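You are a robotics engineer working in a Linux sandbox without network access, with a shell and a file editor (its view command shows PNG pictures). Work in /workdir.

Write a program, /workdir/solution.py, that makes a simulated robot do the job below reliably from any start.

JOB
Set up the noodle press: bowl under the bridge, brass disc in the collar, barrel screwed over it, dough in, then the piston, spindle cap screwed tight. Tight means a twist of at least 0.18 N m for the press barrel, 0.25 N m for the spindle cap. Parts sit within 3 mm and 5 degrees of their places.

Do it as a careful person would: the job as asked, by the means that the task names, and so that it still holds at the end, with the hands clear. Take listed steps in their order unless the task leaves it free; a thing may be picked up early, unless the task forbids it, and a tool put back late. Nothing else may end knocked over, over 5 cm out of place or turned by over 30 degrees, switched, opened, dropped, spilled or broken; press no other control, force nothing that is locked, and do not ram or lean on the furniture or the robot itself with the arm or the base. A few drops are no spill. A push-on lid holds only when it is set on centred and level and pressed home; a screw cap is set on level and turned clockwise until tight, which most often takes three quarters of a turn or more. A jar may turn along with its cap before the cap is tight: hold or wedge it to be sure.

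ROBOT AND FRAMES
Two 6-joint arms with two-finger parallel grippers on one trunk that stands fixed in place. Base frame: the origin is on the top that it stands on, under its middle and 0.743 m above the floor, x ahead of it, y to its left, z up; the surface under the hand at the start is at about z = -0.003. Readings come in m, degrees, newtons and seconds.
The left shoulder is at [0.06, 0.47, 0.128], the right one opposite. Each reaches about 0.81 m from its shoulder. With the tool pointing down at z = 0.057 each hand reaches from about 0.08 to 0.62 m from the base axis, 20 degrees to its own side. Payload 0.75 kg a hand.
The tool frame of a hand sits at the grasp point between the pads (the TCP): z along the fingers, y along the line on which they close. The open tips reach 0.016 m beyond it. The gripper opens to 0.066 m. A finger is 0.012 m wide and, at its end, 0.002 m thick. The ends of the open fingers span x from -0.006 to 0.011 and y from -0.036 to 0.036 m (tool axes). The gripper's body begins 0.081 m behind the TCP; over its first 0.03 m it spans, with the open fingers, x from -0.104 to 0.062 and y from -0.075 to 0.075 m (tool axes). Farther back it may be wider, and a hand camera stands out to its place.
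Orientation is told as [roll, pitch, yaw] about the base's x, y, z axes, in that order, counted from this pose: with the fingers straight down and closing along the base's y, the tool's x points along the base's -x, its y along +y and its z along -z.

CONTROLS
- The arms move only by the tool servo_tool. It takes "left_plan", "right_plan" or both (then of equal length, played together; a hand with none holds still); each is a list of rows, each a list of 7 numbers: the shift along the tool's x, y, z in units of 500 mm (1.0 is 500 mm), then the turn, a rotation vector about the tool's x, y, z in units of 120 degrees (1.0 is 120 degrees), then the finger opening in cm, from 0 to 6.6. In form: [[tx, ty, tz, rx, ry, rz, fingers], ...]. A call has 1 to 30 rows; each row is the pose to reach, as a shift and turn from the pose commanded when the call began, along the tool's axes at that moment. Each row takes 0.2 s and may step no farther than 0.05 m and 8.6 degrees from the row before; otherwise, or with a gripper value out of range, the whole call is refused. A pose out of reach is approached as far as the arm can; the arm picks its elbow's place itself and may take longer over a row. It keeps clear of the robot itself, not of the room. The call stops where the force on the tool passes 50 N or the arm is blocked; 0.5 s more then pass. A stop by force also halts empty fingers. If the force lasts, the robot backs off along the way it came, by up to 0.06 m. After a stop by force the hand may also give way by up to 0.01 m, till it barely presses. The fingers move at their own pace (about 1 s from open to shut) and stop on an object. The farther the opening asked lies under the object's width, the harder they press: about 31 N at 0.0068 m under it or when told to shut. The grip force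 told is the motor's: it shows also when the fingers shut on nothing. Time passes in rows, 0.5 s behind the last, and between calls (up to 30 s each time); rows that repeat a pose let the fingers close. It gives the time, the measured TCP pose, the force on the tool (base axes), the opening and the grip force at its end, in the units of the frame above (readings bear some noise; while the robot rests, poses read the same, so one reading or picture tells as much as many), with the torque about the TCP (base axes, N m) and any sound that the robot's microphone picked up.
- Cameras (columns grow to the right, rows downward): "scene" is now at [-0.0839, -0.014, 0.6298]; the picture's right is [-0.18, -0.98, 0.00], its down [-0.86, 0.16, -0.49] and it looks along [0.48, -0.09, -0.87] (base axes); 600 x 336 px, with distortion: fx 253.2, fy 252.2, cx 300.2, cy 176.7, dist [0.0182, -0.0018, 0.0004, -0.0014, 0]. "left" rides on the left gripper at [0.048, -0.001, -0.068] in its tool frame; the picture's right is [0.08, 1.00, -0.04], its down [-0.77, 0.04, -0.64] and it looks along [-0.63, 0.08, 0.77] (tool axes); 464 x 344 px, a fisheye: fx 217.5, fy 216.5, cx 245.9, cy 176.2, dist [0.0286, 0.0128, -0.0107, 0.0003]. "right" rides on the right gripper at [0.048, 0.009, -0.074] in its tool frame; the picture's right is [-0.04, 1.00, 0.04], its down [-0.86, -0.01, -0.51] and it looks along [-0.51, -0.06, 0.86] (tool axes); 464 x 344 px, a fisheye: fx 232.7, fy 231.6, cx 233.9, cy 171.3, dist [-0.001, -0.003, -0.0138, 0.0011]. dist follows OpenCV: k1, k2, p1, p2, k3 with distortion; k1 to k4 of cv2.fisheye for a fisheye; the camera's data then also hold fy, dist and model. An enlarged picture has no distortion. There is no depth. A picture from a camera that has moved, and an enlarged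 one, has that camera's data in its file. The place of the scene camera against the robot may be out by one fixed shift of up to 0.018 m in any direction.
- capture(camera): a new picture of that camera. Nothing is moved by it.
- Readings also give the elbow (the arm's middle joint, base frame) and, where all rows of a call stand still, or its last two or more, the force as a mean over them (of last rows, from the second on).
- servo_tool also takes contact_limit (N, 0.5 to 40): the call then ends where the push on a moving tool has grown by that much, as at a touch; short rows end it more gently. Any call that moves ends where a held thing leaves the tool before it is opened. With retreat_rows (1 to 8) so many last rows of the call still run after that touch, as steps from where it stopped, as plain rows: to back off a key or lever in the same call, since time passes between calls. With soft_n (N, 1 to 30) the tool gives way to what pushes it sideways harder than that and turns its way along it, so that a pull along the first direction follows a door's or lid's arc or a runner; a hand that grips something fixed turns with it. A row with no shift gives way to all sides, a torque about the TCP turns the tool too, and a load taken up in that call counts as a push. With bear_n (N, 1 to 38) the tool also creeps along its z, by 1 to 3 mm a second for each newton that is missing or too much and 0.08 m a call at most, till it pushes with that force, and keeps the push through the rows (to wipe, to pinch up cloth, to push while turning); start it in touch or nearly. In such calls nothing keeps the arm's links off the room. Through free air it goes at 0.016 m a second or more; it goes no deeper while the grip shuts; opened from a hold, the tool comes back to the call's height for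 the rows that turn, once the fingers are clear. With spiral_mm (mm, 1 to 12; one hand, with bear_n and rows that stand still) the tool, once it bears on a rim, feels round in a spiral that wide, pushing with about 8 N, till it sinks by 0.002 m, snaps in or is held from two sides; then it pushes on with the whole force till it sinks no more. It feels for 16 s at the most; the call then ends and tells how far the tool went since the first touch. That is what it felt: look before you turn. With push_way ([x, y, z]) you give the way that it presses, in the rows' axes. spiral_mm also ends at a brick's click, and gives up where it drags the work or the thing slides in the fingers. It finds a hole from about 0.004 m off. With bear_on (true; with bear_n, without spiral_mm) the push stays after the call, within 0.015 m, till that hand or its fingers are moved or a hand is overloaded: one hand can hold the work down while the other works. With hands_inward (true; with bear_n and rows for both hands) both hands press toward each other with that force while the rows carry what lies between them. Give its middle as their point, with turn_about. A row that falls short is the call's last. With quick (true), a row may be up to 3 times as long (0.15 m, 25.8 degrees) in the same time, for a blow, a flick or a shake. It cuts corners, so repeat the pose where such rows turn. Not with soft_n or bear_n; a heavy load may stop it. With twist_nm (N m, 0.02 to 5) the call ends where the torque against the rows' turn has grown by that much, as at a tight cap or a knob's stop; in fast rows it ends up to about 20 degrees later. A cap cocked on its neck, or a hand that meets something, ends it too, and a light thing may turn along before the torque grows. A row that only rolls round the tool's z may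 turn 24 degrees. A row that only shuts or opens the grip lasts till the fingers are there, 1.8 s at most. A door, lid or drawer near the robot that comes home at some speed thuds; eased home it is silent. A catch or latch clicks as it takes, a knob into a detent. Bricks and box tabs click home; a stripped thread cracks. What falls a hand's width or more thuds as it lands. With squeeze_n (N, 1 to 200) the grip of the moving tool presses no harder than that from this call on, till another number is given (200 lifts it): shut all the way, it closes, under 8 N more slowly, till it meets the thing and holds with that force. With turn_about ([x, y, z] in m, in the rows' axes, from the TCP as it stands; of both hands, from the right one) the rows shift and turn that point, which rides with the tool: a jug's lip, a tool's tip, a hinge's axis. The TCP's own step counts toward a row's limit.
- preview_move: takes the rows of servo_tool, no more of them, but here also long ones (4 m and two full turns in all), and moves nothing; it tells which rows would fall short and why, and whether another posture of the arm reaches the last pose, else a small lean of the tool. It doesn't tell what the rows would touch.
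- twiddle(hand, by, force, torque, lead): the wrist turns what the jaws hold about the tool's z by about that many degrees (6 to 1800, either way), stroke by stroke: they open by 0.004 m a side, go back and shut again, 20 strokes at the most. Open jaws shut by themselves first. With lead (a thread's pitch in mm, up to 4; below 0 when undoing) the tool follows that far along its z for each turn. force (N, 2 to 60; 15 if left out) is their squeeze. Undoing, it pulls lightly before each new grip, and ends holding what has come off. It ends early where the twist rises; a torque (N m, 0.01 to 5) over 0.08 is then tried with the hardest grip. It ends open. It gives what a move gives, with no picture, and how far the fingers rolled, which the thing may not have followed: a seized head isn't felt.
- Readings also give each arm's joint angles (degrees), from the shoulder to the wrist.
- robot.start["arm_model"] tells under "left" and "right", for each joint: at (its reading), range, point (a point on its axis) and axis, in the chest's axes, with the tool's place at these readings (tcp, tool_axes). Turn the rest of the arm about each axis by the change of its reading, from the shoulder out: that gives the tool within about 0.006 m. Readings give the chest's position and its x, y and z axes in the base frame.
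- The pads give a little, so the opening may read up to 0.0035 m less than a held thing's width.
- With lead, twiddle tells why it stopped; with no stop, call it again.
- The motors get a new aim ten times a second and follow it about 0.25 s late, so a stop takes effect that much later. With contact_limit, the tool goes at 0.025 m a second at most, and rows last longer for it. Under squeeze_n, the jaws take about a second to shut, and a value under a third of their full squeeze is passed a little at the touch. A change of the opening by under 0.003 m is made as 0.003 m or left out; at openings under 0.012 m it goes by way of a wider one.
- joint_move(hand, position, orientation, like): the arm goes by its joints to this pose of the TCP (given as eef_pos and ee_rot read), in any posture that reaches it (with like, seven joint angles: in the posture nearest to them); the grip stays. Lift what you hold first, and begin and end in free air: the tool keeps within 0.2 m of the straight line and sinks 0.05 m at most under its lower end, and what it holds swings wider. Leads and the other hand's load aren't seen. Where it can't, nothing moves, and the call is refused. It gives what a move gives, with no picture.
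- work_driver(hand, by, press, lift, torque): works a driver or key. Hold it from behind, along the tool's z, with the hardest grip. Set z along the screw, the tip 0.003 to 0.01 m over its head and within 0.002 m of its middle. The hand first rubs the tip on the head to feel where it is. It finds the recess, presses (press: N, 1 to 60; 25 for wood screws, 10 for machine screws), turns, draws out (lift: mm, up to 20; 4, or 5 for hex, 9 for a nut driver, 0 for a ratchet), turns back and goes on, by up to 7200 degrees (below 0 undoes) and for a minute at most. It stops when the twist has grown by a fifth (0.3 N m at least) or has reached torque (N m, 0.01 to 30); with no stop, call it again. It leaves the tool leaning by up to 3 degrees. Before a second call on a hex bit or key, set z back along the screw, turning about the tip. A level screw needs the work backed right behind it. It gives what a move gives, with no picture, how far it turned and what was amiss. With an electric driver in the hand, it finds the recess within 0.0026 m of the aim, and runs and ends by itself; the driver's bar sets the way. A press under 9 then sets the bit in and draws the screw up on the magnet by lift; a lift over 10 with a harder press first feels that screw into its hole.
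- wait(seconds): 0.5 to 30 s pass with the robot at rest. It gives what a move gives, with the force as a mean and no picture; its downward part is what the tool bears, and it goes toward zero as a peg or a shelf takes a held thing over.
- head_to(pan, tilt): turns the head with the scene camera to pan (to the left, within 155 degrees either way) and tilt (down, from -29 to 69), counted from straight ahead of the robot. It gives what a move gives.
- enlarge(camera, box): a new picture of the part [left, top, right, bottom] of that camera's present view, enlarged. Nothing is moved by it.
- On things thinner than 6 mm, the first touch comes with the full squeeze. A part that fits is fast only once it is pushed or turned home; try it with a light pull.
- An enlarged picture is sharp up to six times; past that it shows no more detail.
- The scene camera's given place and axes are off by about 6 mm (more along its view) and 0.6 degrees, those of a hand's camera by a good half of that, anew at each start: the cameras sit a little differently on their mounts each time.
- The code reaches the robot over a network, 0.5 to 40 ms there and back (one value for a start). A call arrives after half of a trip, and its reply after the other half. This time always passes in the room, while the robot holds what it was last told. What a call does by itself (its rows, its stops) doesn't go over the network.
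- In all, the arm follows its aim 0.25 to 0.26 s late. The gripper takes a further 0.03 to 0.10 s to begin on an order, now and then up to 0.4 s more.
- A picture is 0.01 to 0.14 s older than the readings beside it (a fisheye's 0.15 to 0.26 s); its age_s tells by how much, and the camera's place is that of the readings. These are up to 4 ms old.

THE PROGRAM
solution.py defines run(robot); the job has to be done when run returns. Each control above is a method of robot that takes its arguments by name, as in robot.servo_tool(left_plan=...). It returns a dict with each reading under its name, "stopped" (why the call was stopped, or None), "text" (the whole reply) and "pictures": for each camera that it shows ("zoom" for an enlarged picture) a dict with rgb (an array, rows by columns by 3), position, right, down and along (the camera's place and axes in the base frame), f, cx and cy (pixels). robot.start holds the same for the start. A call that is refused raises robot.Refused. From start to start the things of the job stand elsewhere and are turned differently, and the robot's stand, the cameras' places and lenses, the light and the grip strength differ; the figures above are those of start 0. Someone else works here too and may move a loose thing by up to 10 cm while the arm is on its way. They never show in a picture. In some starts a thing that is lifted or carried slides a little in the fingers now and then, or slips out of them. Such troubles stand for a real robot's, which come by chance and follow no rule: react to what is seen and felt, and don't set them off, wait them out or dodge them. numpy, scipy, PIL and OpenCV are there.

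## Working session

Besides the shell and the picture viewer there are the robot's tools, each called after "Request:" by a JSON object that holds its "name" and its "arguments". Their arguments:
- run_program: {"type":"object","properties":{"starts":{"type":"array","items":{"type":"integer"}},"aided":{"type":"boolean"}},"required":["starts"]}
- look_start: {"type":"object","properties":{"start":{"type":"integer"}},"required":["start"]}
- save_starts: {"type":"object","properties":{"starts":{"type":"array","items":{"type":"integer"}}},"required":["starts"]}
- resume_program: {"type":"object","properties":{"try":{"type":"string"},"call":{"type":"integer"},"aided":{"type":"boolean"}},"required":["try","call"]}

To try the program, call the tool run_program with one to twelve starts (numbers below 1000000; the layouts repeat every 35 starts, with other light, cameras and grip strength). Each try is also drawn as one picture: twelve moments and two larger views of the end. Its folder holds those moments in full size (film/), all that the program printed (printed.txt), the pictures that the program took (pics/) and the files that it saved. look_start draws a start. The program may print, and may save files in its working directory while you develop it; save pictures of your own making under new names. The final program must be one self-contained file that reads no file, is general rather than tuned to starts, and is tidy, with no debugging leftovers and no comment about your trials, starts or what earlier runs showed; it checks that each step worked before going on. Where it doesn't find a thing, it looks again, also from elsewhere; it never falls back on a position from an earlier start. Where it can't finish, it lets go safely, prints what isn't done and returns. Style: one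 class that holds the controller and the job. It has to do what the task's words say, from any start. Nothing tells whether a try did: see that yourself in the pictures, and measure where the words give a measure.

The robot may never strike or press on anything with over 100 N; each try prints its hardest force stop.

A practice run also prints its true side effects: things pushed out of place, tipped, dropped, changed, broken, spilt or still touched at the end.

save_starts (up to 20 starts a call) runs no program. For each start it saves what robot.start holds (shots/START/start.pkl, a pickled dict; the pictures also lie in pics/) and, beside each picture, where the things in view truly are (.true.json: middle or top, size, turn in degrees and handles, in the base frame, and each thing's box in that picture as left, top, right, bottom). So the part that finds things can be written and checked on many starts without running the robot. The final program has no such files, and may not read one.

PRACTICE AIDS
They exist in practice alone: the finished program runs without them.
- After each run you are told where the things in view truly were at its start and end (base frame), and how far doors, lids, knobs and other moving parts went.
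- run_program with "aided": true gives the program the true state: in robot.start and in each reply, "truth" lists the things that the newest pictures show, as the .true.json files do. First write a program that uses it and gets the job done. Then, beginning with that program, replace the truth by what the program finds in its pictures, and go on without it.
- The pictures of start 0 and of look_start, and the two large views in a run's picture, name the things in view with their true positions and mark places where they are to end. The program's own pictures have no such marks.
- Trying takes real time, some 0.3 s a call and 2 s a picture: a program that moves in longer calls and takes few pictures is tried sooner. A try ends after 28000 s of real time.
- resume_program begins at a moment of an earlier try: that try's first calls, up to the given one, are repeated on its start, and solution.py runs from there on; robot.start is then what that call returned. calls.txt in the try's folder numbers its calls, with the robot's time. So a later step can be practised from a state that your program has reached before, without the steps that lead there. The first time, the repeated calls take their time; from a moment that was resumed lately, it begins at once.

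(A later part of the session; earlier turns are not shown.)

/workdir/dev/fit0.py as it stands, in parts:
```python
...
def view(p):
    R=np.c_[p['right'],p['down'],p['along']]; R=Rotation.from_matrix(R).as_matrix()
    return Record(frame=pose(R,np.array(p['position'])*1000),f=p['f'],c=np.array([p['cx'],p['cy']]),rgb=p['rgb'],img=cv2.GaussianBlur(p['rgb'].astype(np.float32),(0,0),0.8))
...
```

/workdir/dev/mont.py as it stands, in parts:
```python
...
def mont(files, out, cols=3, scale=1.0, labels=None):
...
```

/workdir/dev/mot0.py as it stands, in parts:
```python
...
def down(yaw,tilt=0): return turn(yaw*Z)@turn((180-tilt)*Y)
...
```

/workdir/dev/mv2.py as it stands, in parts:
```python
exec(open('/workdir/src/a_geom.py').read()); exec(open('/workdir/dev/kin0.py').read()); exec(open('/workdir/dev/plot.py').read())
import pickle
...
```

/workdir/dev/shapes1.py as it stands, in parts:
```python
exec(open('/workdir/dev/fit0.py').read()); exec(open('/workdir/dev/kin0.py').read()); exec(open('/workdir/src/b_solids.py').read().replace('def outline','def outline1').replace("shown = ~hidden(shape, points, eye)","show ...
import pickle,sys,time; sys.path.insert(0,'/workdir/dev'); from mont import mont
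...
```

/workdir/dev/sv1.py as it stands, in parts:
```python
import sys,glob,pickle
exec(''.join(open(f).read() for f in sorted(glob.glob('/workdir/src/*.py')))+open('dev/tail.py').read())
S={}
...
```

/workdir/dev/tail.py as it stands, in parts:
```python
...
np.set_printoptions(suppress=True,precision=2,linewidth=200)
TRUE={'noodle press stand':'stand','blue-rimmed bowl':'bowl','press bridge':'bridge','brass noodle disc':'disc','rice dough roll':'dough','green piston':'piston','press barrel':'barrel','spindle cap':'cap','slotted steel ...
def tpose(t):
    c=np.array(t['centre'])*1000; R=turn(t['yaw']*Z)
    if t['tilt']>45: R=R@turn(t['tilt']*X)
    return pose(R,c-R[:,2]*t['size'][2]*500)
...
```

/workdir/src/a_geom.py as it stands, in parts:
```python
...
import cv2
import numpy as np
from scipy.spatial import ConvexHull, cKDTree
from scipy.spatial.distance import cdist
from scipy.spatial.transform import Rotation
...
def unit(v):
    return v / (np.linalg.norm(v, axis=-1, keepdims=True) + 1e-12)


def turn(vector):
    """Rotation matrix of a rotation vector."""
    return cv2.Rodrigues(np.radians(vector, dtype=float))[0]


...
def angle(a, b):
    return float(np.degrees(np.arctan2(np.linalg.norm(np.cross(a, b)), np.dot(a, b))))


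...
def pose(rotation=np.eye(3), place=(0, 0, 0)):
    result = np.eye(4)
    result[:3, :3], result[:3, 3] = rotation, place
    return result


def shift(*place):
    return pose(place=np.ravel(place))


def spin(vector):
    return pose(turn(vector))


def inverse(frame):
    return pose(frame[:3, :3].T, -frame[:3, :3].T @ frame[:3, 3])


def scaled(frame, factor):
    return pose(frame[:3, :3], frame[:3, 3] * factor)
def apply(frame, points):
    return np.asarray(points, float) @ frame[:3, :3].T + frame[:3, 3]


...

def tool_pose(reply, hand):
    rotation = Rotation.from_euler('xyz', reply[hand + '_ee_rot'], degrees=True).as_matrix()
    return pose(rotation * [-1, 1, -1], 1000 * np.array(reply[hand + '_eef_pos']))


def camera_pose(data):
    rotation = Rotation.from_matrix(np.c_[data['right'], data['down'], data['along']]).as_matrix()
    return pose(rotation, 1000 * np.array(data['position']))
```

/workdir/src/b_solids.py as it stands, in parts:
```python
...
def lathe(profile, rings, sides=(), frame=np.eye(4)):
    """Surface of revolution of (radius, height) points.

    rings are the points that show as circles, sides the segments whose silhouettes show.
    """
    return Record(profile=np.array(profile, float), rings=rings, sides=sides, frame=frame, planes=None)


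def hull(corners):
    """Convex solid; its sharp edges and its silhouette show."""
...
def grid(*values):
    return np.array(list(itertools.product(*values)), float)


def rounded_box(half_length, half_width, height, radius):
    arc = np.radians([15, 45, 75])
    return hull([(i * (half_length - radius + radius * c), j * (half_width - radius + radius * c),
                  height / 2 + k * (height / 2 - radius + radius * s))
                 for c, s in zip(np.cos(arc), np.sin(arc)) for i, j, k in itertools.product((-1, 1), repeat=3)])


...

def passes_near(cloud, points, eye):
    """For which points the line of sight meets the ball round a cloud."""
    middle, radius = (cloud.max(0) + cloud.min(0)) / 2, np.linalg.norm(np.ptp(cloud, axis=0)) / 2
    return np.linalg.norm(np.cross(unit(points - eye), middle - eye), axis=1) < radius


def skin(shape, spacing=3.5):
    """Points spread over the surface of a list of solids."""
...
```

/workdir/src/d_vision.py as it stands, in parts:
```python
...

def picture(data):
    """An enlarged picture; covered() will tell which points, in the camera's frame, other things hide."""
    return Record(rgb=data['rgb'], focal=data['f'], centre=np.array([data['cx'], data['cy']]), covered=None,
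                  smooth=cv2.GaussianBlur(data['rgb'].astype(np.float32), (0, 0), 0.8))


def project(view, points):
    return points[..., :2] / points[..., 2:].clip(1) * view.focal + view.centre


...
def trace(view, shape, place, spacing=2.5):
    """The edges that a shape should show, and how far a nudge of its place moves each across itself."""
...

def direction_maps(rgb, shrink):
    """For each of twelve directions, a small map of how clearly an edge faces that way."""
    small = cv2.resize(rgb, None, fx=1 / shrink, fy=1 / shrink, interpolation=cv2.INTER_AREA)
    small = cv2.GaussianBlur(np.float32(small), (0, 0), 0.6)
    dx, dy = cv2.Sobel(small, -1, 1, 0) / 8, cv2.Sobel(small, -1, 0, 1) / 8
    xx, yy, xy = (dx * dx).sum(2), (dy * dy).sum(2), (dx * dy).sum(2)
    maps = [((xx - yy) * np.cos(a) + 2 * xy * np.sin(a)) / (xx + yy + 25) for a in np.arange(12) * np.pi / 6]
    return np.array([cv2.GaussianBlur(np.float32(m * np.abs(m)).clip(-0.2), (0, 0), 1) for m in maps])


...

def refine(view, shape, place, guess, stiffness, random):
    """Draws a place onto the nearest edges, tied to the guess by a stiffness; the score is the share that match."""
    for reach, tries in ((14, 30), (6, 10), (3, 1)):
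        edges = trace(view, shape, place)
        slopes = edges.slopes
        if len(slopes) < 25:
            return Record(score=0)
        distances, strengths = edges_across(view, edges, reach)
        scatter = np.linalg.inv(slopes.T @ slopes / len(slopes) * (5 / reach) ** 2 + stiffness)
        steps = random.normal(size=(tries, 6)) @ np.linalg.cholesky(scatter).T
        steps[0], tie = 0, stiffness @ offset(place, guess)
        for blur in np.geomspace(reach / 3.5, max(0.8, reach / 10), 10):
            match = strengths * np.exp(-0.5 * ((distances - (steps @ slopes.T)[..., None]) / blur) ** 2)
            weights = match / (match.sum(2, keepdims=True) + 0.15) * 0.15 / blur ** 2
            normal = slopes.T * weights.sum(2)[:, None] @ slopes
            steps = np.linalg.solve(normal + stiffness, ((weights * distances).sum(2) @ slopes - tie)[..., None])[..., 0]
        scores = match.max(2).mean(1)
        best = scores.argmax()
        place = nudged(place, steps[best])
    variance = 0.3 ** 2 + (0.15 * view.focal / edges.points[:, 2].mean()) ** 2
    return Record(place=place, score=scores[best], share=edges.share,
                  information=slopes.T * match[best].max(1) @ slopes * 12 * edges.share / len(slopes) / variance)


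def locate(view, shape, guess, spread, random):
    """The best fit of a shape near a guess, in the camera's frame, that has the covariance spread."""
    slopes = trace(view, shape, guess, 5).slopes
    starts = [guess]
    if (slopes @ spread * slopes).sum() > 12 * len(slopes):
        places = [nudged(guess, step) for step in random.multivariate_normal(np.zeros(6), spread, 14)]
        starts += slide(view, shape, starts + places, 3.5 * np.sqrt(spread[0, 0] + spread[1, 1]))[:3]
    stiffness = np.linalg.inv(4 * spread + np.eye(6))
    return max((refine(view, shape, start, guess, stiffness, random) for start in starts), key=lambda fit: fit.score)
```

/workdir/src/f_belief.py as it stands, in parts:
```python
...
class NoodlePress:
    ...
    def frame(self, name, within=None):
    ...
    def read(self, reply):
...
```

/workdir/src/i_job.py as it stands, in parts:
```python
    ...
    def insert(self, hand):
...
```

View /workdir/view/a.png

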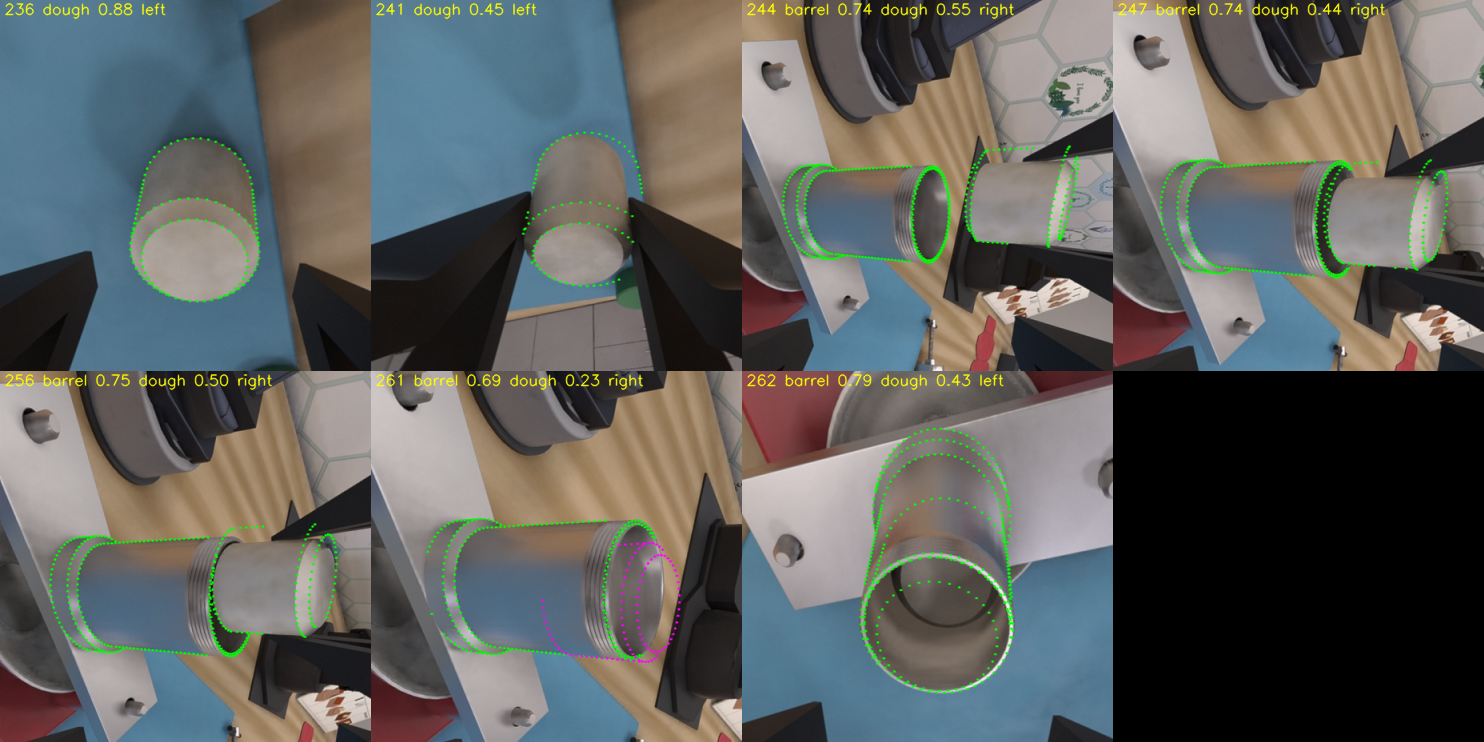

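```bash
cd /workdir && cp -r src /tmp/src_old && python3 - <<'E'
import re
def sub(f,a,b,n=1):
    s=open(f).read(); assert a in s,(f,a); open(f,'w').write(s.replace(a,b) if n==0 else s.replace(a,b,n))
sub('src/a_geom.py','\n\n\n\n\ndef tool_pose','\n\n\ndef tool_pose')
sub('src/a_geom.py','''def inverse(frame):
    return pose(frame[:3, :3].T, -frame[:3, :3].T @ frame[:3, 3])


''','')
sub('src/a_geom.py','import numpy as np\n','import numpy as np\nfrom numpy.linalg import inv as inverse, norm\n')
sub('src/b_solids.py','\n\n\n\n\ndef passes_near','\n\n\ndef passes_near')
import glob
for f in glob.glob('src/*.py'):
    s=open(f).read(); open(f,'w').write(s.replace('np.linalg.norm(','norm(').replace('np.linalg.inv(','inverse('))
s=open('src/d_vision.py').read()
a=s.index('def direction_maps'); b=s.index('def refine')
s=s[:a]+'''def direction_maps(rgb):
    """For each of twelve directions, a coarse map of how clearly an edge faces that way."""
    small = cv2.GaussianBlur(coarse(rgb), (0, 0), 0.6)
    dx, dy = cv2.Sobel(small, -1, 1, 0) / 8, cv2.Sobel(small, -1, 0, 1) / 8
    xx, yy, xy = (dx * dx).sum(2), (dy * dy).sum(2), (dx * dy).sum(2)
    maps = [((xx - yy) * np.cos(a) + 2 * xy * np.sin(a)) / (xx + yy + 25) for a in np.arange(12) * np.pi / 6]
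    return np.array([cv2.GaussianBlur(np.float32(m * np.abs(m)).clip(-0.2), (0, 0), 1) for m in maps])


def slide(view, maps, shape, places, reach):
    """The places, each shifted across the picture to where its edges match best; the best come first."""
    pixel = COARSE * places[0][2, 3] / view.focal
    span = min(int(reach / abs(pixel)) + 1, 60)
    maps, found = np.pad(maps, ((0, 0), (span, span + 1), (span, span + 1))), []
    for place in places:
        edges = trace(view, shape, place, 5)
        ways = np.round(np.arctan2(edges.normals[:, 1], edges.normals[:, 0]) * 12 / np.pi).astype(int) % 12
        votes = np.zeros((2 * span + 1, 2 * span + 1), np.float32)
        for (x, y), way in zip(((edges.pixels + 0.5) // COARSE).astype(int), ways):
            votes += maps[way, y:y + 2 * span + 1, x:x + 2 * span + 1]
        y, x = np.subtract(np.unravel_index(votes.argmax(), votes.shape), span) * pixel
        found.append((votes.max() / (len(edges.pixels) + 10), shift(x, y, 0) @ place))
    return [place for _, place in sorted(found, key=lambda item: -item[0])]


'''+s[b:]
s=s.replace('def direction_maps','''def coarse(image):
    return cv2.resize(np.float32(image), None, fx=1 / COARSE, fy=1 / COARSE, interpolation=cv2.INTER_AREA)


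def direction_maps''')
s=s.replace('''def picture(data):
    """An enlarged picture; covered() will tell which points, in the camera's frame, other things hide."""
    return Record(rgb=data['rgb'], focal=data['f'], centre=np.array([data['cx'], data['cy']]), covered=None,
                  smooth=cv2.GaussianBlur(data['rgb'].astype(np.float32), (0, 0), 0.8))
''','''COARSE = 3


def picture(rgb, focal, centre):
    """A picture without distortion; covered() tells which points, in the camera's frame, other things hide."""
    return Record(rgb=rgb, smooth=cv2.GaussianBlur(np.float32(rgb), (0, 0), 0.8), focal=focal, centre=np.array(centre),
                  covered=lambda points: points[:, 2] < 0)
''')
s=s.replace("starts += slide(view, shape, starts + places, 3.5 * np.sqrt(spread[0, 0] + spread[1, 1]))[:3]","reach = 3.5 * np.sqrt(spread[0, 0] + spread[1, 1])\n        starts += slide(view, direction_maps(view.rgb), shape, starts + places, reach)[:3]")
s+='''

def tinted(view, tint):
    """Which pixels have their logarithms of red over green and of blue over green within the two ranges."""
    ratios = np.log((view.smooth[..., ::2] + 10) / (view.smooth[..., 1:2] + 10))
    return ((ratios > np.min(tint, 1)) & (ratios < np.max(tint, 1))).all(2) & view.rgb.any(2)


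def blot(view, points):
    """The pixels that the skin of a part covers."""
    mask = np.zeros(view.rgb.shape[:2], np.uint8)
    x, y = project(view, points).clip(0, np.subtract(mask.shape[::-1], 1)).astype(int).T
    mask[y, x] = 1
    return cv2.morphologyEx(mask, cv2.MORPH_CLOSE, np.ones((5, 5))) > 0


def search(view, facts, free, random):
    """The likeliest places of a part, best first, among the free pixels of a plan view of the work top."""
    right = tinted(view, facts.tint) & free
    maps = direction_maps(view.rgb) * coarse(cv2.dilate(np.uint8(right), np.ones((11, 11))))
    rests = [spin(bearing * Z) @ spin(tilt * X) for tilt in facts.tilts
             for bearing in (range(0, 360, 15) if tilt % 180 or not facts.round else [0])]
    rests = [shift(-np.r_[points.mean(0)[:2], points[:, 2].min()]) @ rest
             for rest in rests for points in [apply(rest, facts.skin)]]
    cell = int(view.focal / 7 / COARSE)
    lively = np.mean([cv2.dilate(one, np.ones((cell + 10, cell + 10))) for one in maps], 0)
    spots = (np.argwhere(lively[cell // 2::cell, cell // 2::cell] > 0.3)[:, ::-1] + 0.5) * cell * COARSE
    places = [shift(*(spot - view.centre), view.focal) @ spin(180 * X) @ rest for spot in spots for rest in rests]
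    fits = [refine(view, facts.shape, place, place, np.eye(6) / 8 ** 2, random)
            for place in (places and slide(view, maps, facts.shape, places, 0.6 * cell * COARSE)[:14])]
    rated = [(fit.score * fit.share * right[blot(view, apply(fit.place, facts.skin))].mean() ** 0.5, fit.place)
             for fit in fits if fit.score]
    return sorted(rated, key=lambda item: -item[0])
'''
open('src/d_vision.py','w').write(s)
E
cat > src/c_parts.py <<'E'


# ---------------------------------------------------------------- the parts, at their nominal size

def puck(radius, height, bevel, squash=1):
    return [lathe([(0, 0), (radius - bevel, 0), (radius, bevel), (radius, height - bevel), (radius - bevel, height),
                   (0, height)], (1, 2, 3, 4), (2,), np.diag([1, squash, 1, 1]))]


def pinches(height, depth, leans, radius=0, slope=0):
    """Tool poses that put the spot depth behind the fingertips on a part, by their lean from its axis."""
    return {signed: shift(0, radius, height) @ spin(-slope * X) @ spin((180 - signed) * Y) @ shift(-3, 0, depth - 16)
            for lean in leans for signed in (lean, -lean)}


def part(shape, tint, tilts=(0,), step=15, reversible=False, **facts):
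    """A part lies at one of its tilts; it serves as well when turned by a step or, if reversible, upside down."""
    points = skin(shape)
    ends = [np.eye(4)] + reversible * [shift(0, 0, points[:, 2].max()) @ spin(180 * X)]
    return Record(shape=shape, skin=points, tint=tint, tilts=tilts, round=len(shape) == 1,
                  symmetries=[end @ spin(bearing * Z) for end in ends for bearing in range(0, 360, step)],
                  **{'squeeze': 200, 'twist': 0, **facts})


RED, GREEN, BLUE = ((0.3, 2), (-1, 0.5)), ((-2, -0.2), (-1, -0.05)), ((-1, -0.17), (0, 1))
BRASS, WHITE, STEEL = ((-0.1, 0.5), (-3, -0.33)), ((-0.17, 0.14), (-0.24, 0.2)), ((-0.3, 0.3), (-0.5, 0.3))
POST = [(8.66, 13), (8.66, 67.7), (4.8, 67.7), (4.8, 87.5), (2.9, 90.9), (0, 90.9)]
POSTS = [shift(-71.7, 0, 0), shift(71.7, 0, 0)]
DOUGH = (20.25, 42.5, 3.85)

# A part ends seat above the origin of its base. It first meets the press entry above that, and is let go drop above it.
PARTS = {
    'stand': part(
        [rounded_box(91.8, 59.6, 13, 2.5), lathe([(29.5, 13), (29.5, 16.8), (25.3, 16.8), (25.3, 13)], range(4))]
        + [lathe(POST, (1, 2, 4), (0, 2), post) for post in POSTS], RED),
    'bowl': part(
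        [lathe([(0, 0), (21.8, 0), (21.8, 5), (28.5, 8), (40.3, 15), (47.6, 26), (51.5, 36.35), (52.4, 40.2),
                (53, 43.2), (51.35, 43.2), (44.6, 26), (37.3, 16), (19.2, 5.45), (0, 5.45)],
               (1, 6, 7, 8, 9, 12), range(1, 6))], WHITE,
        base='stand', seat=13, entry=4, drop=0, width=3, grips=pinches(36, 7, (0, 15, 30, 45), 50, 18)),
    'bridge': part(
        [hull(grid((-85, 85), (-27.8, 27.8), (0, 11.55))),
         lathe([(24.7, 11.55), (24.7, 17.5), (23.4, 17.5), (22.55, 16.5), (22.55, 11.55), (18.4, 11.55)],
               range(6), (0,))] + [lathe([(5.66, 11.55)], (0,), (), post) for post in POSTS], STEEL, step=180,
        base='stand', seat=67.7, entry=23.2, drop=0, width=55.6, grips=pinches(7.5, 5, (0, 15, 30, 45))),
    'disc': part(
        puck(21.75, 14.5, 1), BRASS, (0, 20, 90),
        base='bridge', seat=11.55, entry=6, drop=2, width=43.5, grips=pinches(10.5, 4, (0, 15, 30, 45))),
    'barrel': part(
        [lathe([(26.2, 0), (28.45, 0), (28.45, 11.66), (25.07, 14.55), (25.07, 77), (24.55, 87), (23.5, 87),
                (22.64, 85), (22.64, 7.1), (26.3, 7.1), (26.2, 0)], (0, 1, 2, 3, 5, 6, 8, 9), (1, 3))],
        STEEL, (0, 93),
        base='bridge', seat=11.55, entry=14.5, drop=4.5, width=50.1, grips=pinches(58, 12, range(0, 91, 15)),
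        twist=0.28, turned_at=82),
    'dough': part(
        puck(*DOUGH), WHITE, (0, 90), reversible=True,
        base='barrel', seat=14.5, entry=72.5, drop=52, width=40.5, grips=pinches(28, 6, range(0, 61, 15)),
        squeeze=3),
    'piston': part(
        puck(21.93, 23.2, 1.4), GREEN, (0, 20, 90), reversible=True,
        base='barrel', seat=57, entry=30, drop=18, width=43.9, grips=pinches(18, 4, (0, 15, 30, 45))),
    'cap': part(
        [lathe([(0, 10.6), (25.05, 10.6), (26, 0), (28.1, 0), (28.1, 16.7), (9.8, 16.7), (9.8, 27.3), (4.5, 27.3),
                (4.5, 90.9), (7.6, 90.9), (7.6, 104.5), (0, 104.5)], (1, 2, 3, 4, 5, 6, 9, 10), (3, 5, 7, 9)),
         lathe([(0, -40.5), (4.15, -40.5), (4.15, 40.5), (0, 40.5)], (1, 2), (1,), pose(turn(90 * Y), 97.7 * Z))],
        STEEL, (0, 103),
        base='barrel', seat=76.6, entry=10.4, drop=4.7, width=9, grips=pinches(46, 10, (45, 60, 75, 90)),
        twist=0.36, turned_at=100),
    'steel disc': part(puck(21.75, 14.5, 1), WHITE),
}
ORDER = ('bowl', 'bridge', 'disc', 'barrel', 'dough', 'piston', 'cap')
E
sed -i "s/'spare disc'/'steel disc'/" dev/tail.py
cat > dev/sv2.py <<'E'
import sys,glob,pickle
sys.path.insert(0,'/workdir/dev'); from mont import mont
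exec(''.join(open(f).read() for f in sorted(glob.glob('/workdir/src/*.py')))+open('dev/tail.py').read())
ims=[];lab=[]
for f in sorted(glob.glob('runs/018_*/survey.pkl'))[int(sys.argv[1])::2]:
    d=pickle.load(open(f,'rb')); E=camera_pose(d['raw']); T={TRUE.get(t['name'],t['name']):t for t in d['start']['truth']}
    u,v=np.meshgrid(np.arange(1120),np.arange(660)); P=np.stack([660-v,560-u,0*u],-1); C=apply(inverse(E),P)
    M=np.zeros((660,1120,3),np.uint8)
    for t in d['tiles']: cv2.remap(t['rgb'],np.float32(project(Record(**t),C)),None,cv2.INTER_LINEAR,dst=M,borderMode=cv2.BORDER_TRANSPARENT)
    D=pose(np.c_[-Y,-X,-Z],E[:3,3]); view=picture(M,E[2,3],[560-E[1,3],660-E[0,3]]); free=np.ones(M.shape[:2],bool); rng=np.random.default_rng(0); o=f.split('/')[1][9:]; t0=time.time()
    for n in ('stand','bowl','bridge','barrel','cap','dough','piston','disc','steel disc'):
        r=search(view,PARTS[n],free,rng); sc,pl=r[0]; free&=~blot(view,apply(pl,PARTS[n].skin)); W=D@pl; mid=[0,0,PARTS[n].skin[:,2].max()/2]
        a=apply(W,mid)-E[:3,3]; b=np.array(T[n]['centre'])*1000-E[:3,3]; e=np.radians(angle(a,b))*norm(b); an=angle(W[:3,2],tpose(T[n])[:3,2])
        alt=[s for s,p in r if norm(apply(p,mid)-apply(pl,mid))>35 or 45<angle(p[:3,2],pl[:3,2])<(181 if n in('cap','barrel') else 135)]
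        o+=f' {n[:3]} {sc:.2f}/{max(alt,default=0):.2f}'+(f' !!{e:.0f},{an:.0f}' if e>25 or 10<an<(170 if n=='dough' else 181) else '')
    print(o,f'{time.time()-t0:.0f}s')
E
export OMP_NUM_THREADS=1; python3 dev/sv2.py 0 > /tmp/o0 2>&1 & python3 dev/sv2.py 1; wait; cat /tmp/o0
```

```text
15 sta 0.70/0.00 bow 0.67/0.25 bri 0.61/0.23 bar 0.73/0.42 cap 0.21/0.14 !!570,147 dou 0.75/0.40 pis 0.61/0.36 !!14,16 dis 0.65/0.00 ste 0.58/0.30 18s
2 sta 0.69/0.00 bow 0.57/0.26 bri 0.78/0.41 !!13,13 bar 0.69/0.34 cap 0.36/0.28 !!667,14 dou 0.81/0.49 pis 0.67/0.00 dis 0.60/0.42 ste 0.51/0.30 17s
23 sta 0.73/0.00 bow 0.59/0.26 bri 0.60/0.14 bar 0.76/0.56 cap 0.38/0.34 !!765,79 dou 0.83/0.39 pis 0.72/0.00 dis 0.66/0.64 ste 0.58/0.31 17s
31 sta 0.69/0.00 bow 0.57/0.20 bri 0.63/0.00 bar 0.67/0.49 cap 0.53/0.23 dou 0.55/0.47 !!4,94 pis 0.73/0.59 dis 0.69/0.00 ste 0.56/0.32 16s
39 sta 0.67/0.00 bow 0.59/0.23 bri 0.58/0.14 bar 0.48/0.46 !!477,26 cap 0.63/0.17 dou 0.84/0.45 pis 0.68/0.00 dis 0.64/0.37 !!9,23 ste 0.53/0.35 17s
9 sta 0.70/0.15 bow 0.63/0.24 bri 0.68/0.39 bar 0.74/0.54 cap 0.25/0.23 !!471,116 dou 0.83/0.59 pis 0.77/0.56 dis 0.64/0.51 ste 0.60/0.32 19s
13 sta 0.73/0.00 bow 0.55/0.25 bri 0.59/0.10 bar 0.70/0.46 cap 0.66/0.26 dou 0.64/0.36 pis 0.78/0.00 dis 0.67/0.00 ste 0.52/0.36 18s
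18 sta 0.73/0.00 bow 0.53/0.23 bri 0.66/0.17 bar 0.53/0.51 !!46,116 cap 0.67/0.25 dou 0.77/0.58 pis 0.72/0.56 dis 0.69/0.00 ste 0.53/0.37 18s
20 sta 0.66/0.26 bow 0.55/0.27 bri 0.62/0.24 bar 0.39/0.25 !!193,48 cap 0.62/0.25 dou 0.82/0.60 pis 0.69/0.00 dis 0.68/0.00 ste 0.60/0.27 16s
29 sta 0.70/0.00 bow 0.57/0.23 bri 0.62/0.23 bar 0.55/0.55 !!587,84 cap 0.26/0.23 !!342,39 dou 0.72/0.33 pis 0.64/0.00 dis 0.71/0.62 ste 0.56/0.33 18s
34 sta 0.68/0.00 bow 0.59/0.26 bri 0.57/0.30 bar 0.51/0.50 !!346,140 cap 0.26/0.25 !!166,86 dou 0.68/0.51 pis 0.72/0.00 dis 0.70/0.39 ste 0.56/0.36 17s
6 sta 0.76/0.00 bow 0.58/0.25 bri 0.61/0.21 bar 0.51/0.45 !!247,162 cap 0.61/0.37 dou 0.85/0.63 pis 0.82/0.57 dis 0.74/0.00 ste 0.56/0.41 18s
```

```bash
cd /workdir && cat > /tmp/b.py <<'E'
import sys,glob,pickle
sys.path.insert(0,'/workdir/dev'); from mont import mont
exec(''.join(open(f).read() for f in sorted(glob.glob('/workdir/src/*.py')))+open('dev/tail.py').read())
ims=[]
for k in (34,2):
    d=pickle.load(open(f'runs/018_start{k}/survey.pkl','rb')); E=camera_pose(d['raw'])
    u,v=np.meshgrid(np.arange(1120),np.arange(660)); P=np.stack([660-v,560-u,0*u],-1); C=apply(inverse(E),P)
    M=np.zeros((660,1120,3),np.uint8)
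    for t in d['tiles']: cv2.remap(t['rgb'],np.float32(project(Record(**t),C)),None,cv2.INTER_LINEAR,dst=M,borderMode=cv2.BORDER_TRANSPARENT)
    view=picture(M,E[2,3],[560-E[1,3],660-E[0,3]]); maps=direction_maps(M); r=tinted(view,STEEL); cell=29
    lively = np.mean([cv2.dilate(one, np.ones((cell + 10, cell + 10))) for one in maps* coarse(cv2.dilate(np.uint8(r), np.ones((11, 11))))], 0)
    g=lambda x:cv2.resize(np.uint8(np.dstack([x]*3).clip(0,1)*255),(1120,660))
    ims+=[M[...,::-1]*r[...,None],g(maps.max(0)),g(lively*(lively>.3))]
mont(ims,'view/a.png',3,.55)
E
python3 /tmp/b.py
```

```text
(no output)
```

View /workdir/view/a.png

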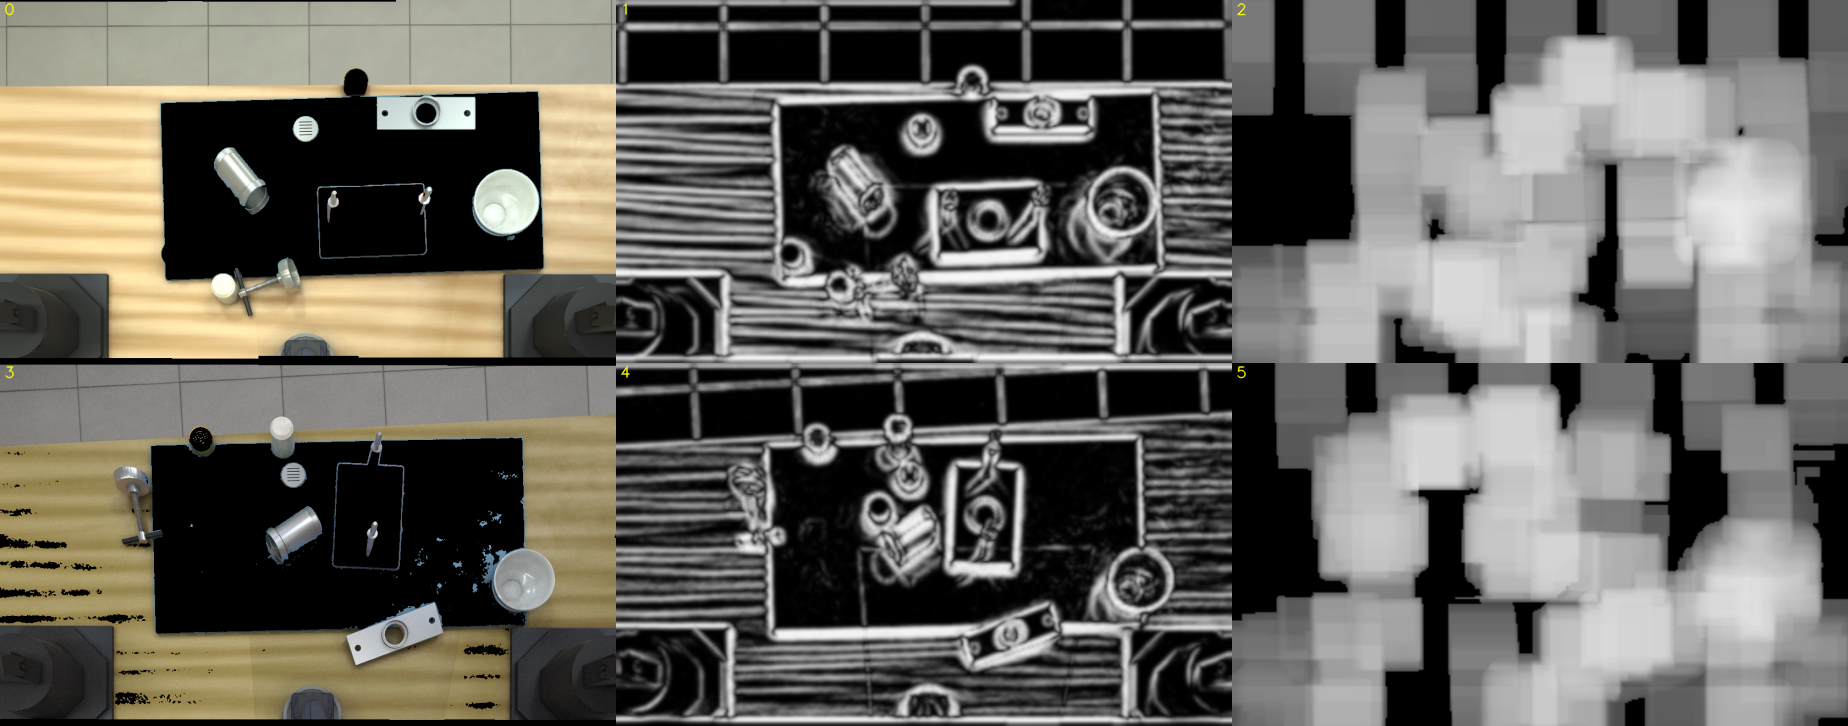

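```bash
cd /workdir && python3 - <<'E'
s=open('src/d_vision.py').read()
a=s.index('def direction_maps'); b=s.index('def slide')
s=s[:a]+'''def direction_maps(view):
    """For each of twelve directions, a coarse map of how clearly a sharp edge faces that way."""
    detail = view.smooth - cv2.GaussianBlur(view.smooth, (0, 0), 2.5)
    dx, dy = cv2.Sobel(detail, -1, 1, 0) / 8, cv2.Sobel(detail, -1, 0, 1) / 8
    xx, yy, xy = (dx * dx).sum(2), (dy * dy).sum(2), (dx * dy).sum(2)
    strength, direction = (xx + yy) / (xx + yy + 12), np.arctan2(2 * xy, xx - yy)
    maps = [strength * np.cos(direction - i * np.pi / 6).clip(0) ** 2 for i in range(12)]
    return np.array([cv2.GaussianBlur(coarse(cv2.dilate(one, np.ones((3, 3)))), (0, 0), 0.8) for one in maps])


'''+s[b:]
s=s.replace('direction_maps(view.rgb)','direction_maps(view)')
open('src/d_vision.py','w').write(s)
E
export OMP_NUM_THREADS=1; python3 dev/sv2.py 0 > /tmp/o0 2>&1 & python3 dev/sv2.py 1; wait; cat /tmp/o0
```

```text
15 sta 0.70/0.00 bow 0.67/0.25 bri 0.61/0.23 bar 0.73/0.51 cap 0.63/0.26 dou 0.75/0.40 pis 0.61/0.00 !!14,16 dis 0.63/0.58 ste 0.59/0.29 20s
2 sta 0.70/0.00 bow 0.57/0.26 bri 0.78/0.00 !!13,13 bar 0.69/0.42 cap 0.55/0.18 dou 0.81/0.60 pis 0.68/0.00 dis 0.60/0.53 ste 0.51/0.40 22s
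23 sta 0.73/0.00 bow 0.60/0.26 bri 0.60/0.00 bar 0.76/0.43 cap 0.61/0.34 dou 0.83/0.57 pis 0.70/0.00 dis 0.66/0.63 ste 0.58/0.31 19s
31 sta 0.69/0.00 bow 0.57/0.20 bri 0.63/0.00 bar 0.67/0.53 cap 0.57/0.13 dou 0.74/0.54 pis 0.72/0.00 dis 0.69/0.62 ste 0.56/0.34 19s
39 sta 0.67/0.00 bow 0.60/0.23 bri 0.58/0.00 bar 0.73/0.44 cap 0.63/0.25 dou 0.84/0.61 pis 0.68/0.00 dis 0.64/0.37 !!9,23 ste 0.54/0.28 18s
9 sta 0.70/0.00 bow 0.63/0.24 bri 0.68/0.00 bar 0.74/0.45 cap 0.66/0.21 dou 0.83/0.60 pis 0.72/0.00 dis 0.63/0.45 ste 0.60/0.31 20s
13 sta 0.73/0.00 bow 0.55/0.24 bri 0.59/0.08 bar 0.70/0.52 cap 0.67/0.26 dou 0.63/0.36 pis 0.78/0.37 dis 0.67/0.00 ste 0.53/0.34 21s
18 sta 0.73/0.00 bow 0.53/0.21 bri 0.66/0.00 bar 0.59/0.46 !!13,174 cap 0.59/0.26 dou 0.77/0.58 pis 0.72/0.39 dis 0.69/0.00 ste 0.53/0.42 20s
20 sta 0.66/0.00 bow 0.55/0.25 bri 0.62/0.25 bar 0.67/0.39 cap 0.62/0.26 dou 0.80/0.58 pis 0.69/0.00 dis 0.68/0.60 ste 0.60/0.28 19s
29 sta 0.70/0.00 bow 0.57/0.23 bri 0.62/0.16 bar 0.80/0.49 cap 0.71/0.13 dou 0.72/0.40 pis 0.64/0.00 dis 0.71/0.62 ste 0.56/0.36 19s
34 sta 0.68/0.00 bow 0.59/0.27 bri 0.57/0.27 bar 0.63/0.49 cap 0.67/0.54 dou 0.68/0.39 pis 0.71/0.00 dis 0.69/0.61 ste 0.56/0.35 19s
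6 sta 0.76/0.00 bow 0.58/0.25 bri 0.61/0.21 bar 0.81/0.51 !!0,174 cap 0.61/0.15 dou 0.86/0.64 pis 0.81/0.36 dis 0.74/0.00 ste 0.56/0.42 19s
```

```bash
cd /workdir && cat > /tmp/b.py <<'E'
import sys,glob,pickle
sys.path.insert(0,'/workdir/dev'); from mont import mont
exec(''.join(open(f).read() for f in sorted(glob.glob('/workdir/src/*.py')))+open('dev/tail.py').read())
ims=[];lab=[]
for k,n in ((6,'barrel'),(18,'barrel'),(34,'barrel'),(34,'cap'),(23,'disc'),(39,'disc')):
    d=pickle.load(open(f'runs/018_start{k}/survey.pkl','rb')); T={TRUE.get(t['name'],t['name']):t for t in d['start']['truth']}
    ims.append(d['zoom'][n]['rgb'][:,100:500,::-1].copy()); lab.append(f"{k} {T[n]['yaw']} {T[n]['tilt']} {tpose(T[n])[:3,2]}")
mont(ims,'view/a.png',3,1,lab)
E
python3 /tmp/b.py
```

```text
(no output)
```

View /workdir/view/a.png

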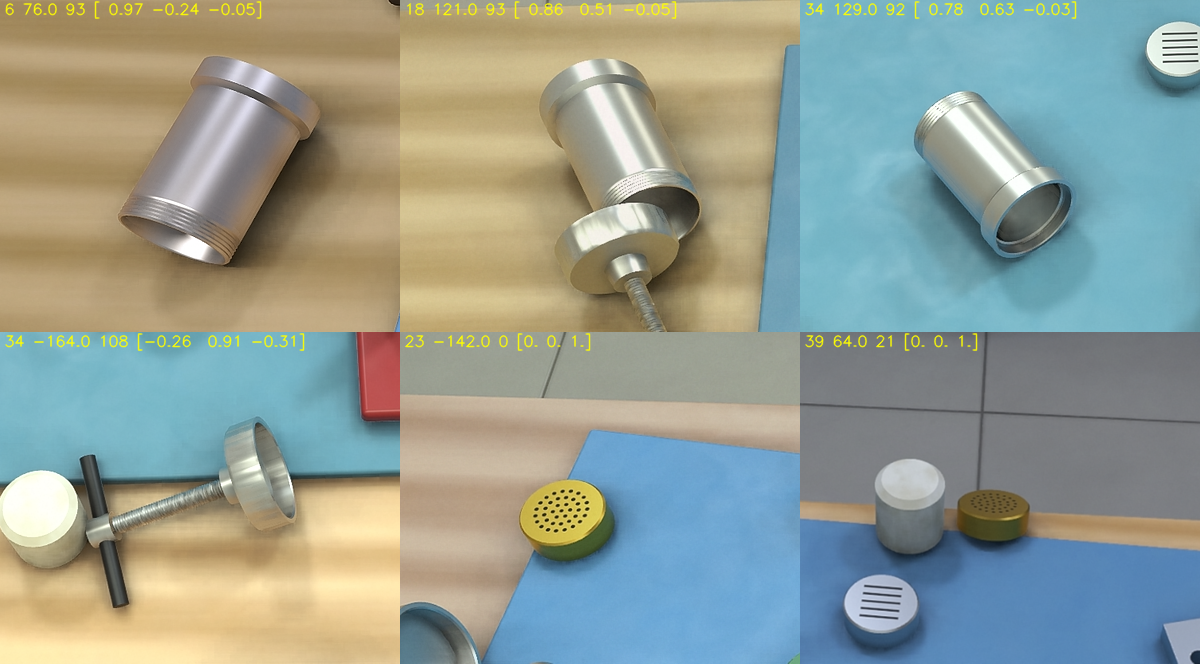

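```bash
cd /workdir && tail -28 runs/013_start0/solution.py | cut -c1-220 | grep -v "^CK"; grep -h " grip " runs/01[1-6]*/log.txt | awk '{print $4,$6,$7}' | tr '\n' ';'; grep -h "twist" runs/013_start0/log.txt | cut -c1-140 | tail -8
```

```text
    except Exception: LOG(traceback.format_exc()); print(traceback.format_exc()[-600:])
    s.note('end'); s.save()
def tr(s,*names):
    s.robot.capture(camera='scene'); LOG('   truth',[(n,(np.array(s.robot.truth[n]['centre'])*1000).round().tolist(),s.robot.truth[n]['yaw'],s.robot.truth[n]['tilt']) for n in names if n in s.robot.fresh])
def main(s):
    h='right'; o='left'; name='barrel'; s.park(o)
    room=s.room(h)
    g=shift(0,0,84*s.size())@spin(180*Y)
    B=[b for b in range(0,360,5) if leeway(solve(1,s.frame(name)@spin(b*Z)@g))>0]
    b=min(B,key=lambda b:solve(1,s.frame(name)@spin(b*Z)@g)[5]); g=spin(b*Z)@g
    s.arms[h].opening=66
    s.travel(h,solve(1,s.frame(name)@g@shift(0,0,-45)))
    s.watch(o,s.frame(name)[:3,3],[name,'bridge'])
    s.reach(h,s.frame(name)@g@shift(0,0,-25))
    for c in(o,h): s.look(c,'bridge',name)
    s.settle(h,s.frame(name)@g@shift(0,0,-22),10*Z,-Z)
    s.reach(h,s.frame(name)@g,stride=6)
    s.grip(h,0,squeeze_n=200); tr(s,'stand',name)
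    s.checkpoint('held')
    A=s.frame(h)
    for k in range(10):
        r=s.play(h,[solve(1,shift(0,0,-3-k*.3)@A@spin((k*32+a)*Z)) for a in np.arange(1,9)*4],touching=True,twist_nm=.4)
        LOG(s.arms[h].command-s.arms[h].reading); tr(s,'stand',name)
        if r: break
    s.grip(h,60); s.loosen(name,3,1); s.look(o,'bridge',name); LOG(s.frame(name,'bridge')[:3,3]/s.size()); tr(s,'stand',name)
    s.checkpoint('turned')

0.0 3.4 31.0;10.9 11.4 0.1;0.0 53.6 30.6;61.5 61.6 0.1;0.0 41.0 30.6;49.8 49.8 0.1;0.0 47.9 30.6;56.1 55.9 0.1;0.0 47.9 30.2;60.0 60.0 0.1;0.0 46.699999999999996 31.2;60.0 60.0 0.1;0.0 47.9 31.0;60.0 60.0 0.1;0.0 47.9 30.7;0.0 33.099999999999994 0.6;46.9 46.699999999999996 0.2;0.0 40.7 30.3;50.2 50.5 0.1;0.0 8.0 30.7;16.7 17.1 0.0; 184 move right n8 t261.4 [-0.3 -0.3 -2.8] miss [0.1 0.2 2.6 0.4 -0.1 0.2] F [-1.8, -2.8, 6.7] Mz 0.03 w 47.9 {'twist_nm': 0.4}
 186 move right n8 t263.8 [-0.2 -0.1 -2.9] miss [-0.1 0. 2.7 0.3 -0.1 0.] F [0.4, 0.6, 10.0] Mz 0.03 w 47.9 {'twist_nm': 0.4}
 188 move right n8 t266.1 [0.1 -0. -3.] miss [-0.3 0. 2.8 0.3 -0.1 0.1] F [-0.7, -1.9, 6.8] Mz 0.05 w 47.9 {'twist_nm': 0.4}
 190 move right n8 t268.5 [0.3 -0. -3.1] miss [-0.4 0.2 3. 0.4 -0.2 0.] F [0.5, 1.4, 14.2] Mz 0.06 w 47.9 {'twist_nm': 0.4}
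 192 move right n8 t270.9 [0.4 -0.2 -3.3] miss [-0. 0. 3.2 0.3 -0. 0.1] F [-1.6, -3.3, 7.3] Mz 0.03 w 47.9 {'twist_nm': 0.4}
 194 move right n8 t273.2 [0. -0. -3.5] miss [0.1 0. 3.2 0.4 -0.1 0.2] F [0.4, 1.4, 10.3] Mz 0.06 w 47.9 {'twist_nm': 0.4}
 196 move right n8 t275.6 [-0.1 -0. -3.5] miss [-0.1 0.4 3. 0.4 -0.1 0.5] F [-0.3, 2.1, 7.3] Mz 0.07 w 47.9 {'twist_nm': 0.4}
 198 move right n8 t278.0 [0.1 -0.4 -3.3] miss [0.1 0.8 3.1 0.5 -0.2 0.1] F [-0.3, 0.2, 6.5] Mz -0.02 w 47.9 {'twist_nm': 0.4}
```

```bash
cd /workdir && wc -l src/*.py && ls -lt src dev | head -24 && sed -n 48,170p src/d_vision.py
```

```text
   81 src/a_geom.py
  114 src/b_solids.py
   71 src/c_parts.py
  149 src/d_vision.py
   84 src/e_arm.py
  116 src/f_belief.py
  100 src/g_look.py
  123 src/h_move.py
  108 src/i_job.py
   30 src/j_screw.py
  976 total
dev:
total 416
-rw-r--r-- 1 agent agent   1558 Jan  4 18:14 sv2.py
-rw-r--r-- 1 agent agent   5390 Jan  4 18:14 tail.py
-rw-r--r-- 1 agent agent   1312 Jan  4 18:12 sv1.py
-rw-r--r-- 1 agent agent    807 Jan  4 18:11 sv0.py
-rw-r--r-- 1 agent agent    712 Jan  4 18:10 e4.py
-rw-r--r-- 1 agent agent   1813 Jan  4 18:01 e3.py
-rw-r--r-- 1 agent agent   1144 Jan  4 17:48 ov.py
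-rw-r--r-- 1 agent agent    960 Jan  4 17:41 e2.py
-rw-r--r-- 1 agent agent    661 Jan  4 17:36 e1.py
-rw-r--r-- 1 agent agent    460 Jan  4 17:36 mk.py
-rw-r--r-- 1 agent agent    679 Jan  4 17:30 mv2.py
-rw-r--r-- 1 agent agent    967 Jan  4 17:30 plot.py
-rw-r--r-- 1 agent agent   1222 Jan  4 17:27 fing.py
-rw-r--r-- 1 agent agent   1656 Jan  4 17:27 mv.py
-rw-r--r-- 1 agent agent    649 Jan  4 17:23 geo4.py
-rw-r--r-- 1 agent agent 286233 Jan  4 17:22 res3.pkl
-rw-r--r-- 1 agent agent   2117 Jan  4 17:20 geo3.py
-rw-r--r-- 1 agent agent   3712 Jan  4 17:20 shapes1.py
-rw-r--r-- 1 agent agent   3234 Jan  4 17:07 mot0.py
-rw-r--r-- 1 agent agent   1319 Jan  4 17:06 kin1.py
-rw-r--r-- 1 agent agent   1106 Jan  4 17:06 kin0.py
-rw-r--r-- 1 agent agent  12111 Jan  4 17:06 res2.pkl
    distances = steps[2:-2] + ((a - c) / (2 * (a - 2 * b + c).clip(max=-1e-6))).clip(-0.5, 0.5)
    best = np.argsort(-strengths, 1)[:, :4]
    return np.take_along_axis(distances, best, 1), np.take_along_axis(strengths, best, 1)


def coarse(image):
    return cv2.resize(np.float32(image), None, fx=1 / COARSE, fy=1 / COARSE, interpolation=cv2.INTER_AREA)


def direction_maps(view):
    """For each of twelve directions, a coarse map of how clearly a sharp edge faces that way."""
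    detail = view.smooth - cv2.GaussianBlur(view.smooth, (0, 0), 2.5)
    dx, dy = cv2.Sobel(detail, -1, 1, 0) / 8, cv2.Sobel(detail, -1, 0, 1) / 8
    xx, yy, xy = (dx * dx).sum(2), (dy * dy).sum(2), (dx * dy).sum(2)
    strength, direction = (xx + yy) / (xx + yy + 12), np.arctan2(2 * xy, xx - yy)
    maps = [strength * np.cos(direction - i * np.pi / 6).clip(0) ** 2 for i in range(12)]
    return np.array([cv2.GaussianBlur(coarse(cv2.dilate(one, np.ones((3, 3)))), (0, 0), 0.8) for one in maps])


def slide(view, maps, shape, places, reach):
    """The places, each shifted across the picture to where its edges match best; the best come first."""
    pixel = COARSE * places[0][2, 3] / view.focal
    span = min(int(reach / abs(pixel)) + 1, 60)
    maps, found = np.pad(maps, ((0, 0), (span, span + 1), (span, span + 1))), []
    for place in places:
        edges = trace(view, shape, place, 5)
        ways = np.round(np.arctan2(edges.normals[:, 1], edges.normals[:, 0]) * 12 / np.pi).astype(int) % 12
        votes = np.zeros((2 * span + 1, 2 * span + 1), np.float32)
        for (x, y), way in zip(((edges.pixels + 0.5) // COARSE).astype(int), ways):
            votes += maps[way, y:y + 2 * span + 1, x:x + 2 * span + 1]
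        y, x = np.subtract(np.unravel_index(votes.argmax(), votes.shape), span) * pixel
        found.append((votes.max() / (len(edges.pixels) + 10), shift(x, y, 0) @ place))
    return [place for _, place in sorted(found, key=lambda item: -item[0])]


def refine(view, shape, place, guess, stiffness, random):
    """Draws a place onto the nearest edges, tied to the guess by a stiffness; the score is the share that match."""
    for reach, tries in ((14, 30), (6, 10), (3, 1)):
        edges = trace(view, shape, place)
        slopes = edges.slopes
        if len(slopes) < 25:
            return Record(score=0)
        distances, strengths = edges_across(view, edges, reach)
        scatter = inverse(slopes.T @ slopes / len(slopes) * (5 / reach) ** 2 + stiffness)
        steps = random.normal(size=(tries, 6)) @ np.linalg.cholesky(scatter).T
        steps[0], tie = 0, stiffness @ offset(place, guess)
        for blur in np.geomspace(reach / 3.5, max(0.8, reach / 10), 10):
            match = strengths * np.exp(-0.5 * ((distances - (steps @ slopes.T)[..., None]) / blur) ** 2)
            weights = match / (match.sum(2, keepdims=True) + 0.15) * 0.15 / blur ** 2
            normal = slopes.T * weights.sum(2)[:, None] @ slopes
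            steps = np.linalg.solve(normal + stiffness, ((weights * distances).sum(2) @ slopes - tie)[..., None])[..., 0]
        scores = match.max(2).mean(1)
        best = scores.argmax()
        place = nudged(place, steps[best])
    variance = 0.3 ** 2 + (0.15 * view.focal / edges.points[:, 2].mean()) ** 2
    return Record(place=place, score=scores[best], share=edges.share,
                  information=slopes.T * match[best].max(1) @ slopes * 12 * edges.share / len(slopes) / variance)


def locate(view, shape, guess, spread, random):
    """The best fit of a shape near a guess, in the camera's frame, that has the covariance spread."""
    slopes = trace(view, shape, guess, 5).slopes
    starts = [guess]
    if (slopes @ spread * slopes).sum() > 12 * len(slopes):
        places = [nudged(guess, step) for step in random.multivariate_normal(np.zeros(6), spread, 14)]
        reach = 3.5 * np.sqrt(spread[0, 0] + spread[1, 1])
        starts += slide(view, direction_maps(view), shape, starts + places, reach)[:3]
    stiffness = inverse(4 * spread + np.eye(6))
    return max((refine(view, shape, start, guess, stiffness, random) for start in starts), key=lambda fit: fit.score)


def tinted(view, tint):
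    """Which pixels have their logarithms of red over green and of blue over green within the two ranges."""
    ratios = np.log((view.smooth[..., ::2] + 10) / (view.smooth[..., 1:2] + 10))
    return ((ratios > np.min(tint, 1)) & (ratios < np.max(tint, 1))).all(2) & view.rgb.any(2)


def blot(view, points):
    """The pixels that the skin of a part covers."""
    mask = np.zeros(view.rgb.shape[:2], np.uint8)
    x, y = project(view, points).clip(0, np.subtract(mask.shape[::-1], 1)).astype(int).T
    mask[y, x] = 1
    return cv2.morphologyEx(mask, cv2.MORPH_CLOSE, np.ones((5, 5))) > 0


def search(view, facts, free, random):
    """The likeliest places of a part, best first, among the free pixels of a plan view of the work top."""
    right = tinted(view, facts.tint) & free
    maps = direction_maps(view) * coarse(cv2.dilate(np.uint8(right), np.ones((11, 11))))
    rests = [spin(bearing * Z) @ spin(tilt * X) for tilt in facts.tilts
             for bearing in (range(0, 360, 15) if tilt % 180 or not facts.round else [0])]
    rests = [shift(-np.r_[points.mean(0)[:2], points[:, 2].min()]) @ rest
             for rest in rests for points in [apply(rest, facts.skin)]]
    cell = int(view.focal / 7 / COARSE)
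    lively = np.mean([cv2.dilate(one, np.ones((cell + 10, cell + 10))) for one in maps], 0)
    spots = (np.argwhere(lively[cell // 2::cell, cell // 2::cell] > 0.3)[:, ::-1] + 0.5) * cell * COARSE
    places = [shift(*(spot - view.centre), view.focal) @ spin(180 * X) @ rest for spot in spots for rest in rests]
    fits = [refine(view, facts.shape, place, place, np.eye(6) / 8 ** 2, random)
            for place in (places and slide(view, maps, facts.shape, places, 0.6 * cell * COARSE)[:14])]
    rated = [(fit.score * fit.share * right[blot(view, apply(fit.place, facts.skin))].mean() ** 0.5, fit.place)
             for fit in fits if fit.score]
    return sorted(rated, key=lambda item: -item[0])
```

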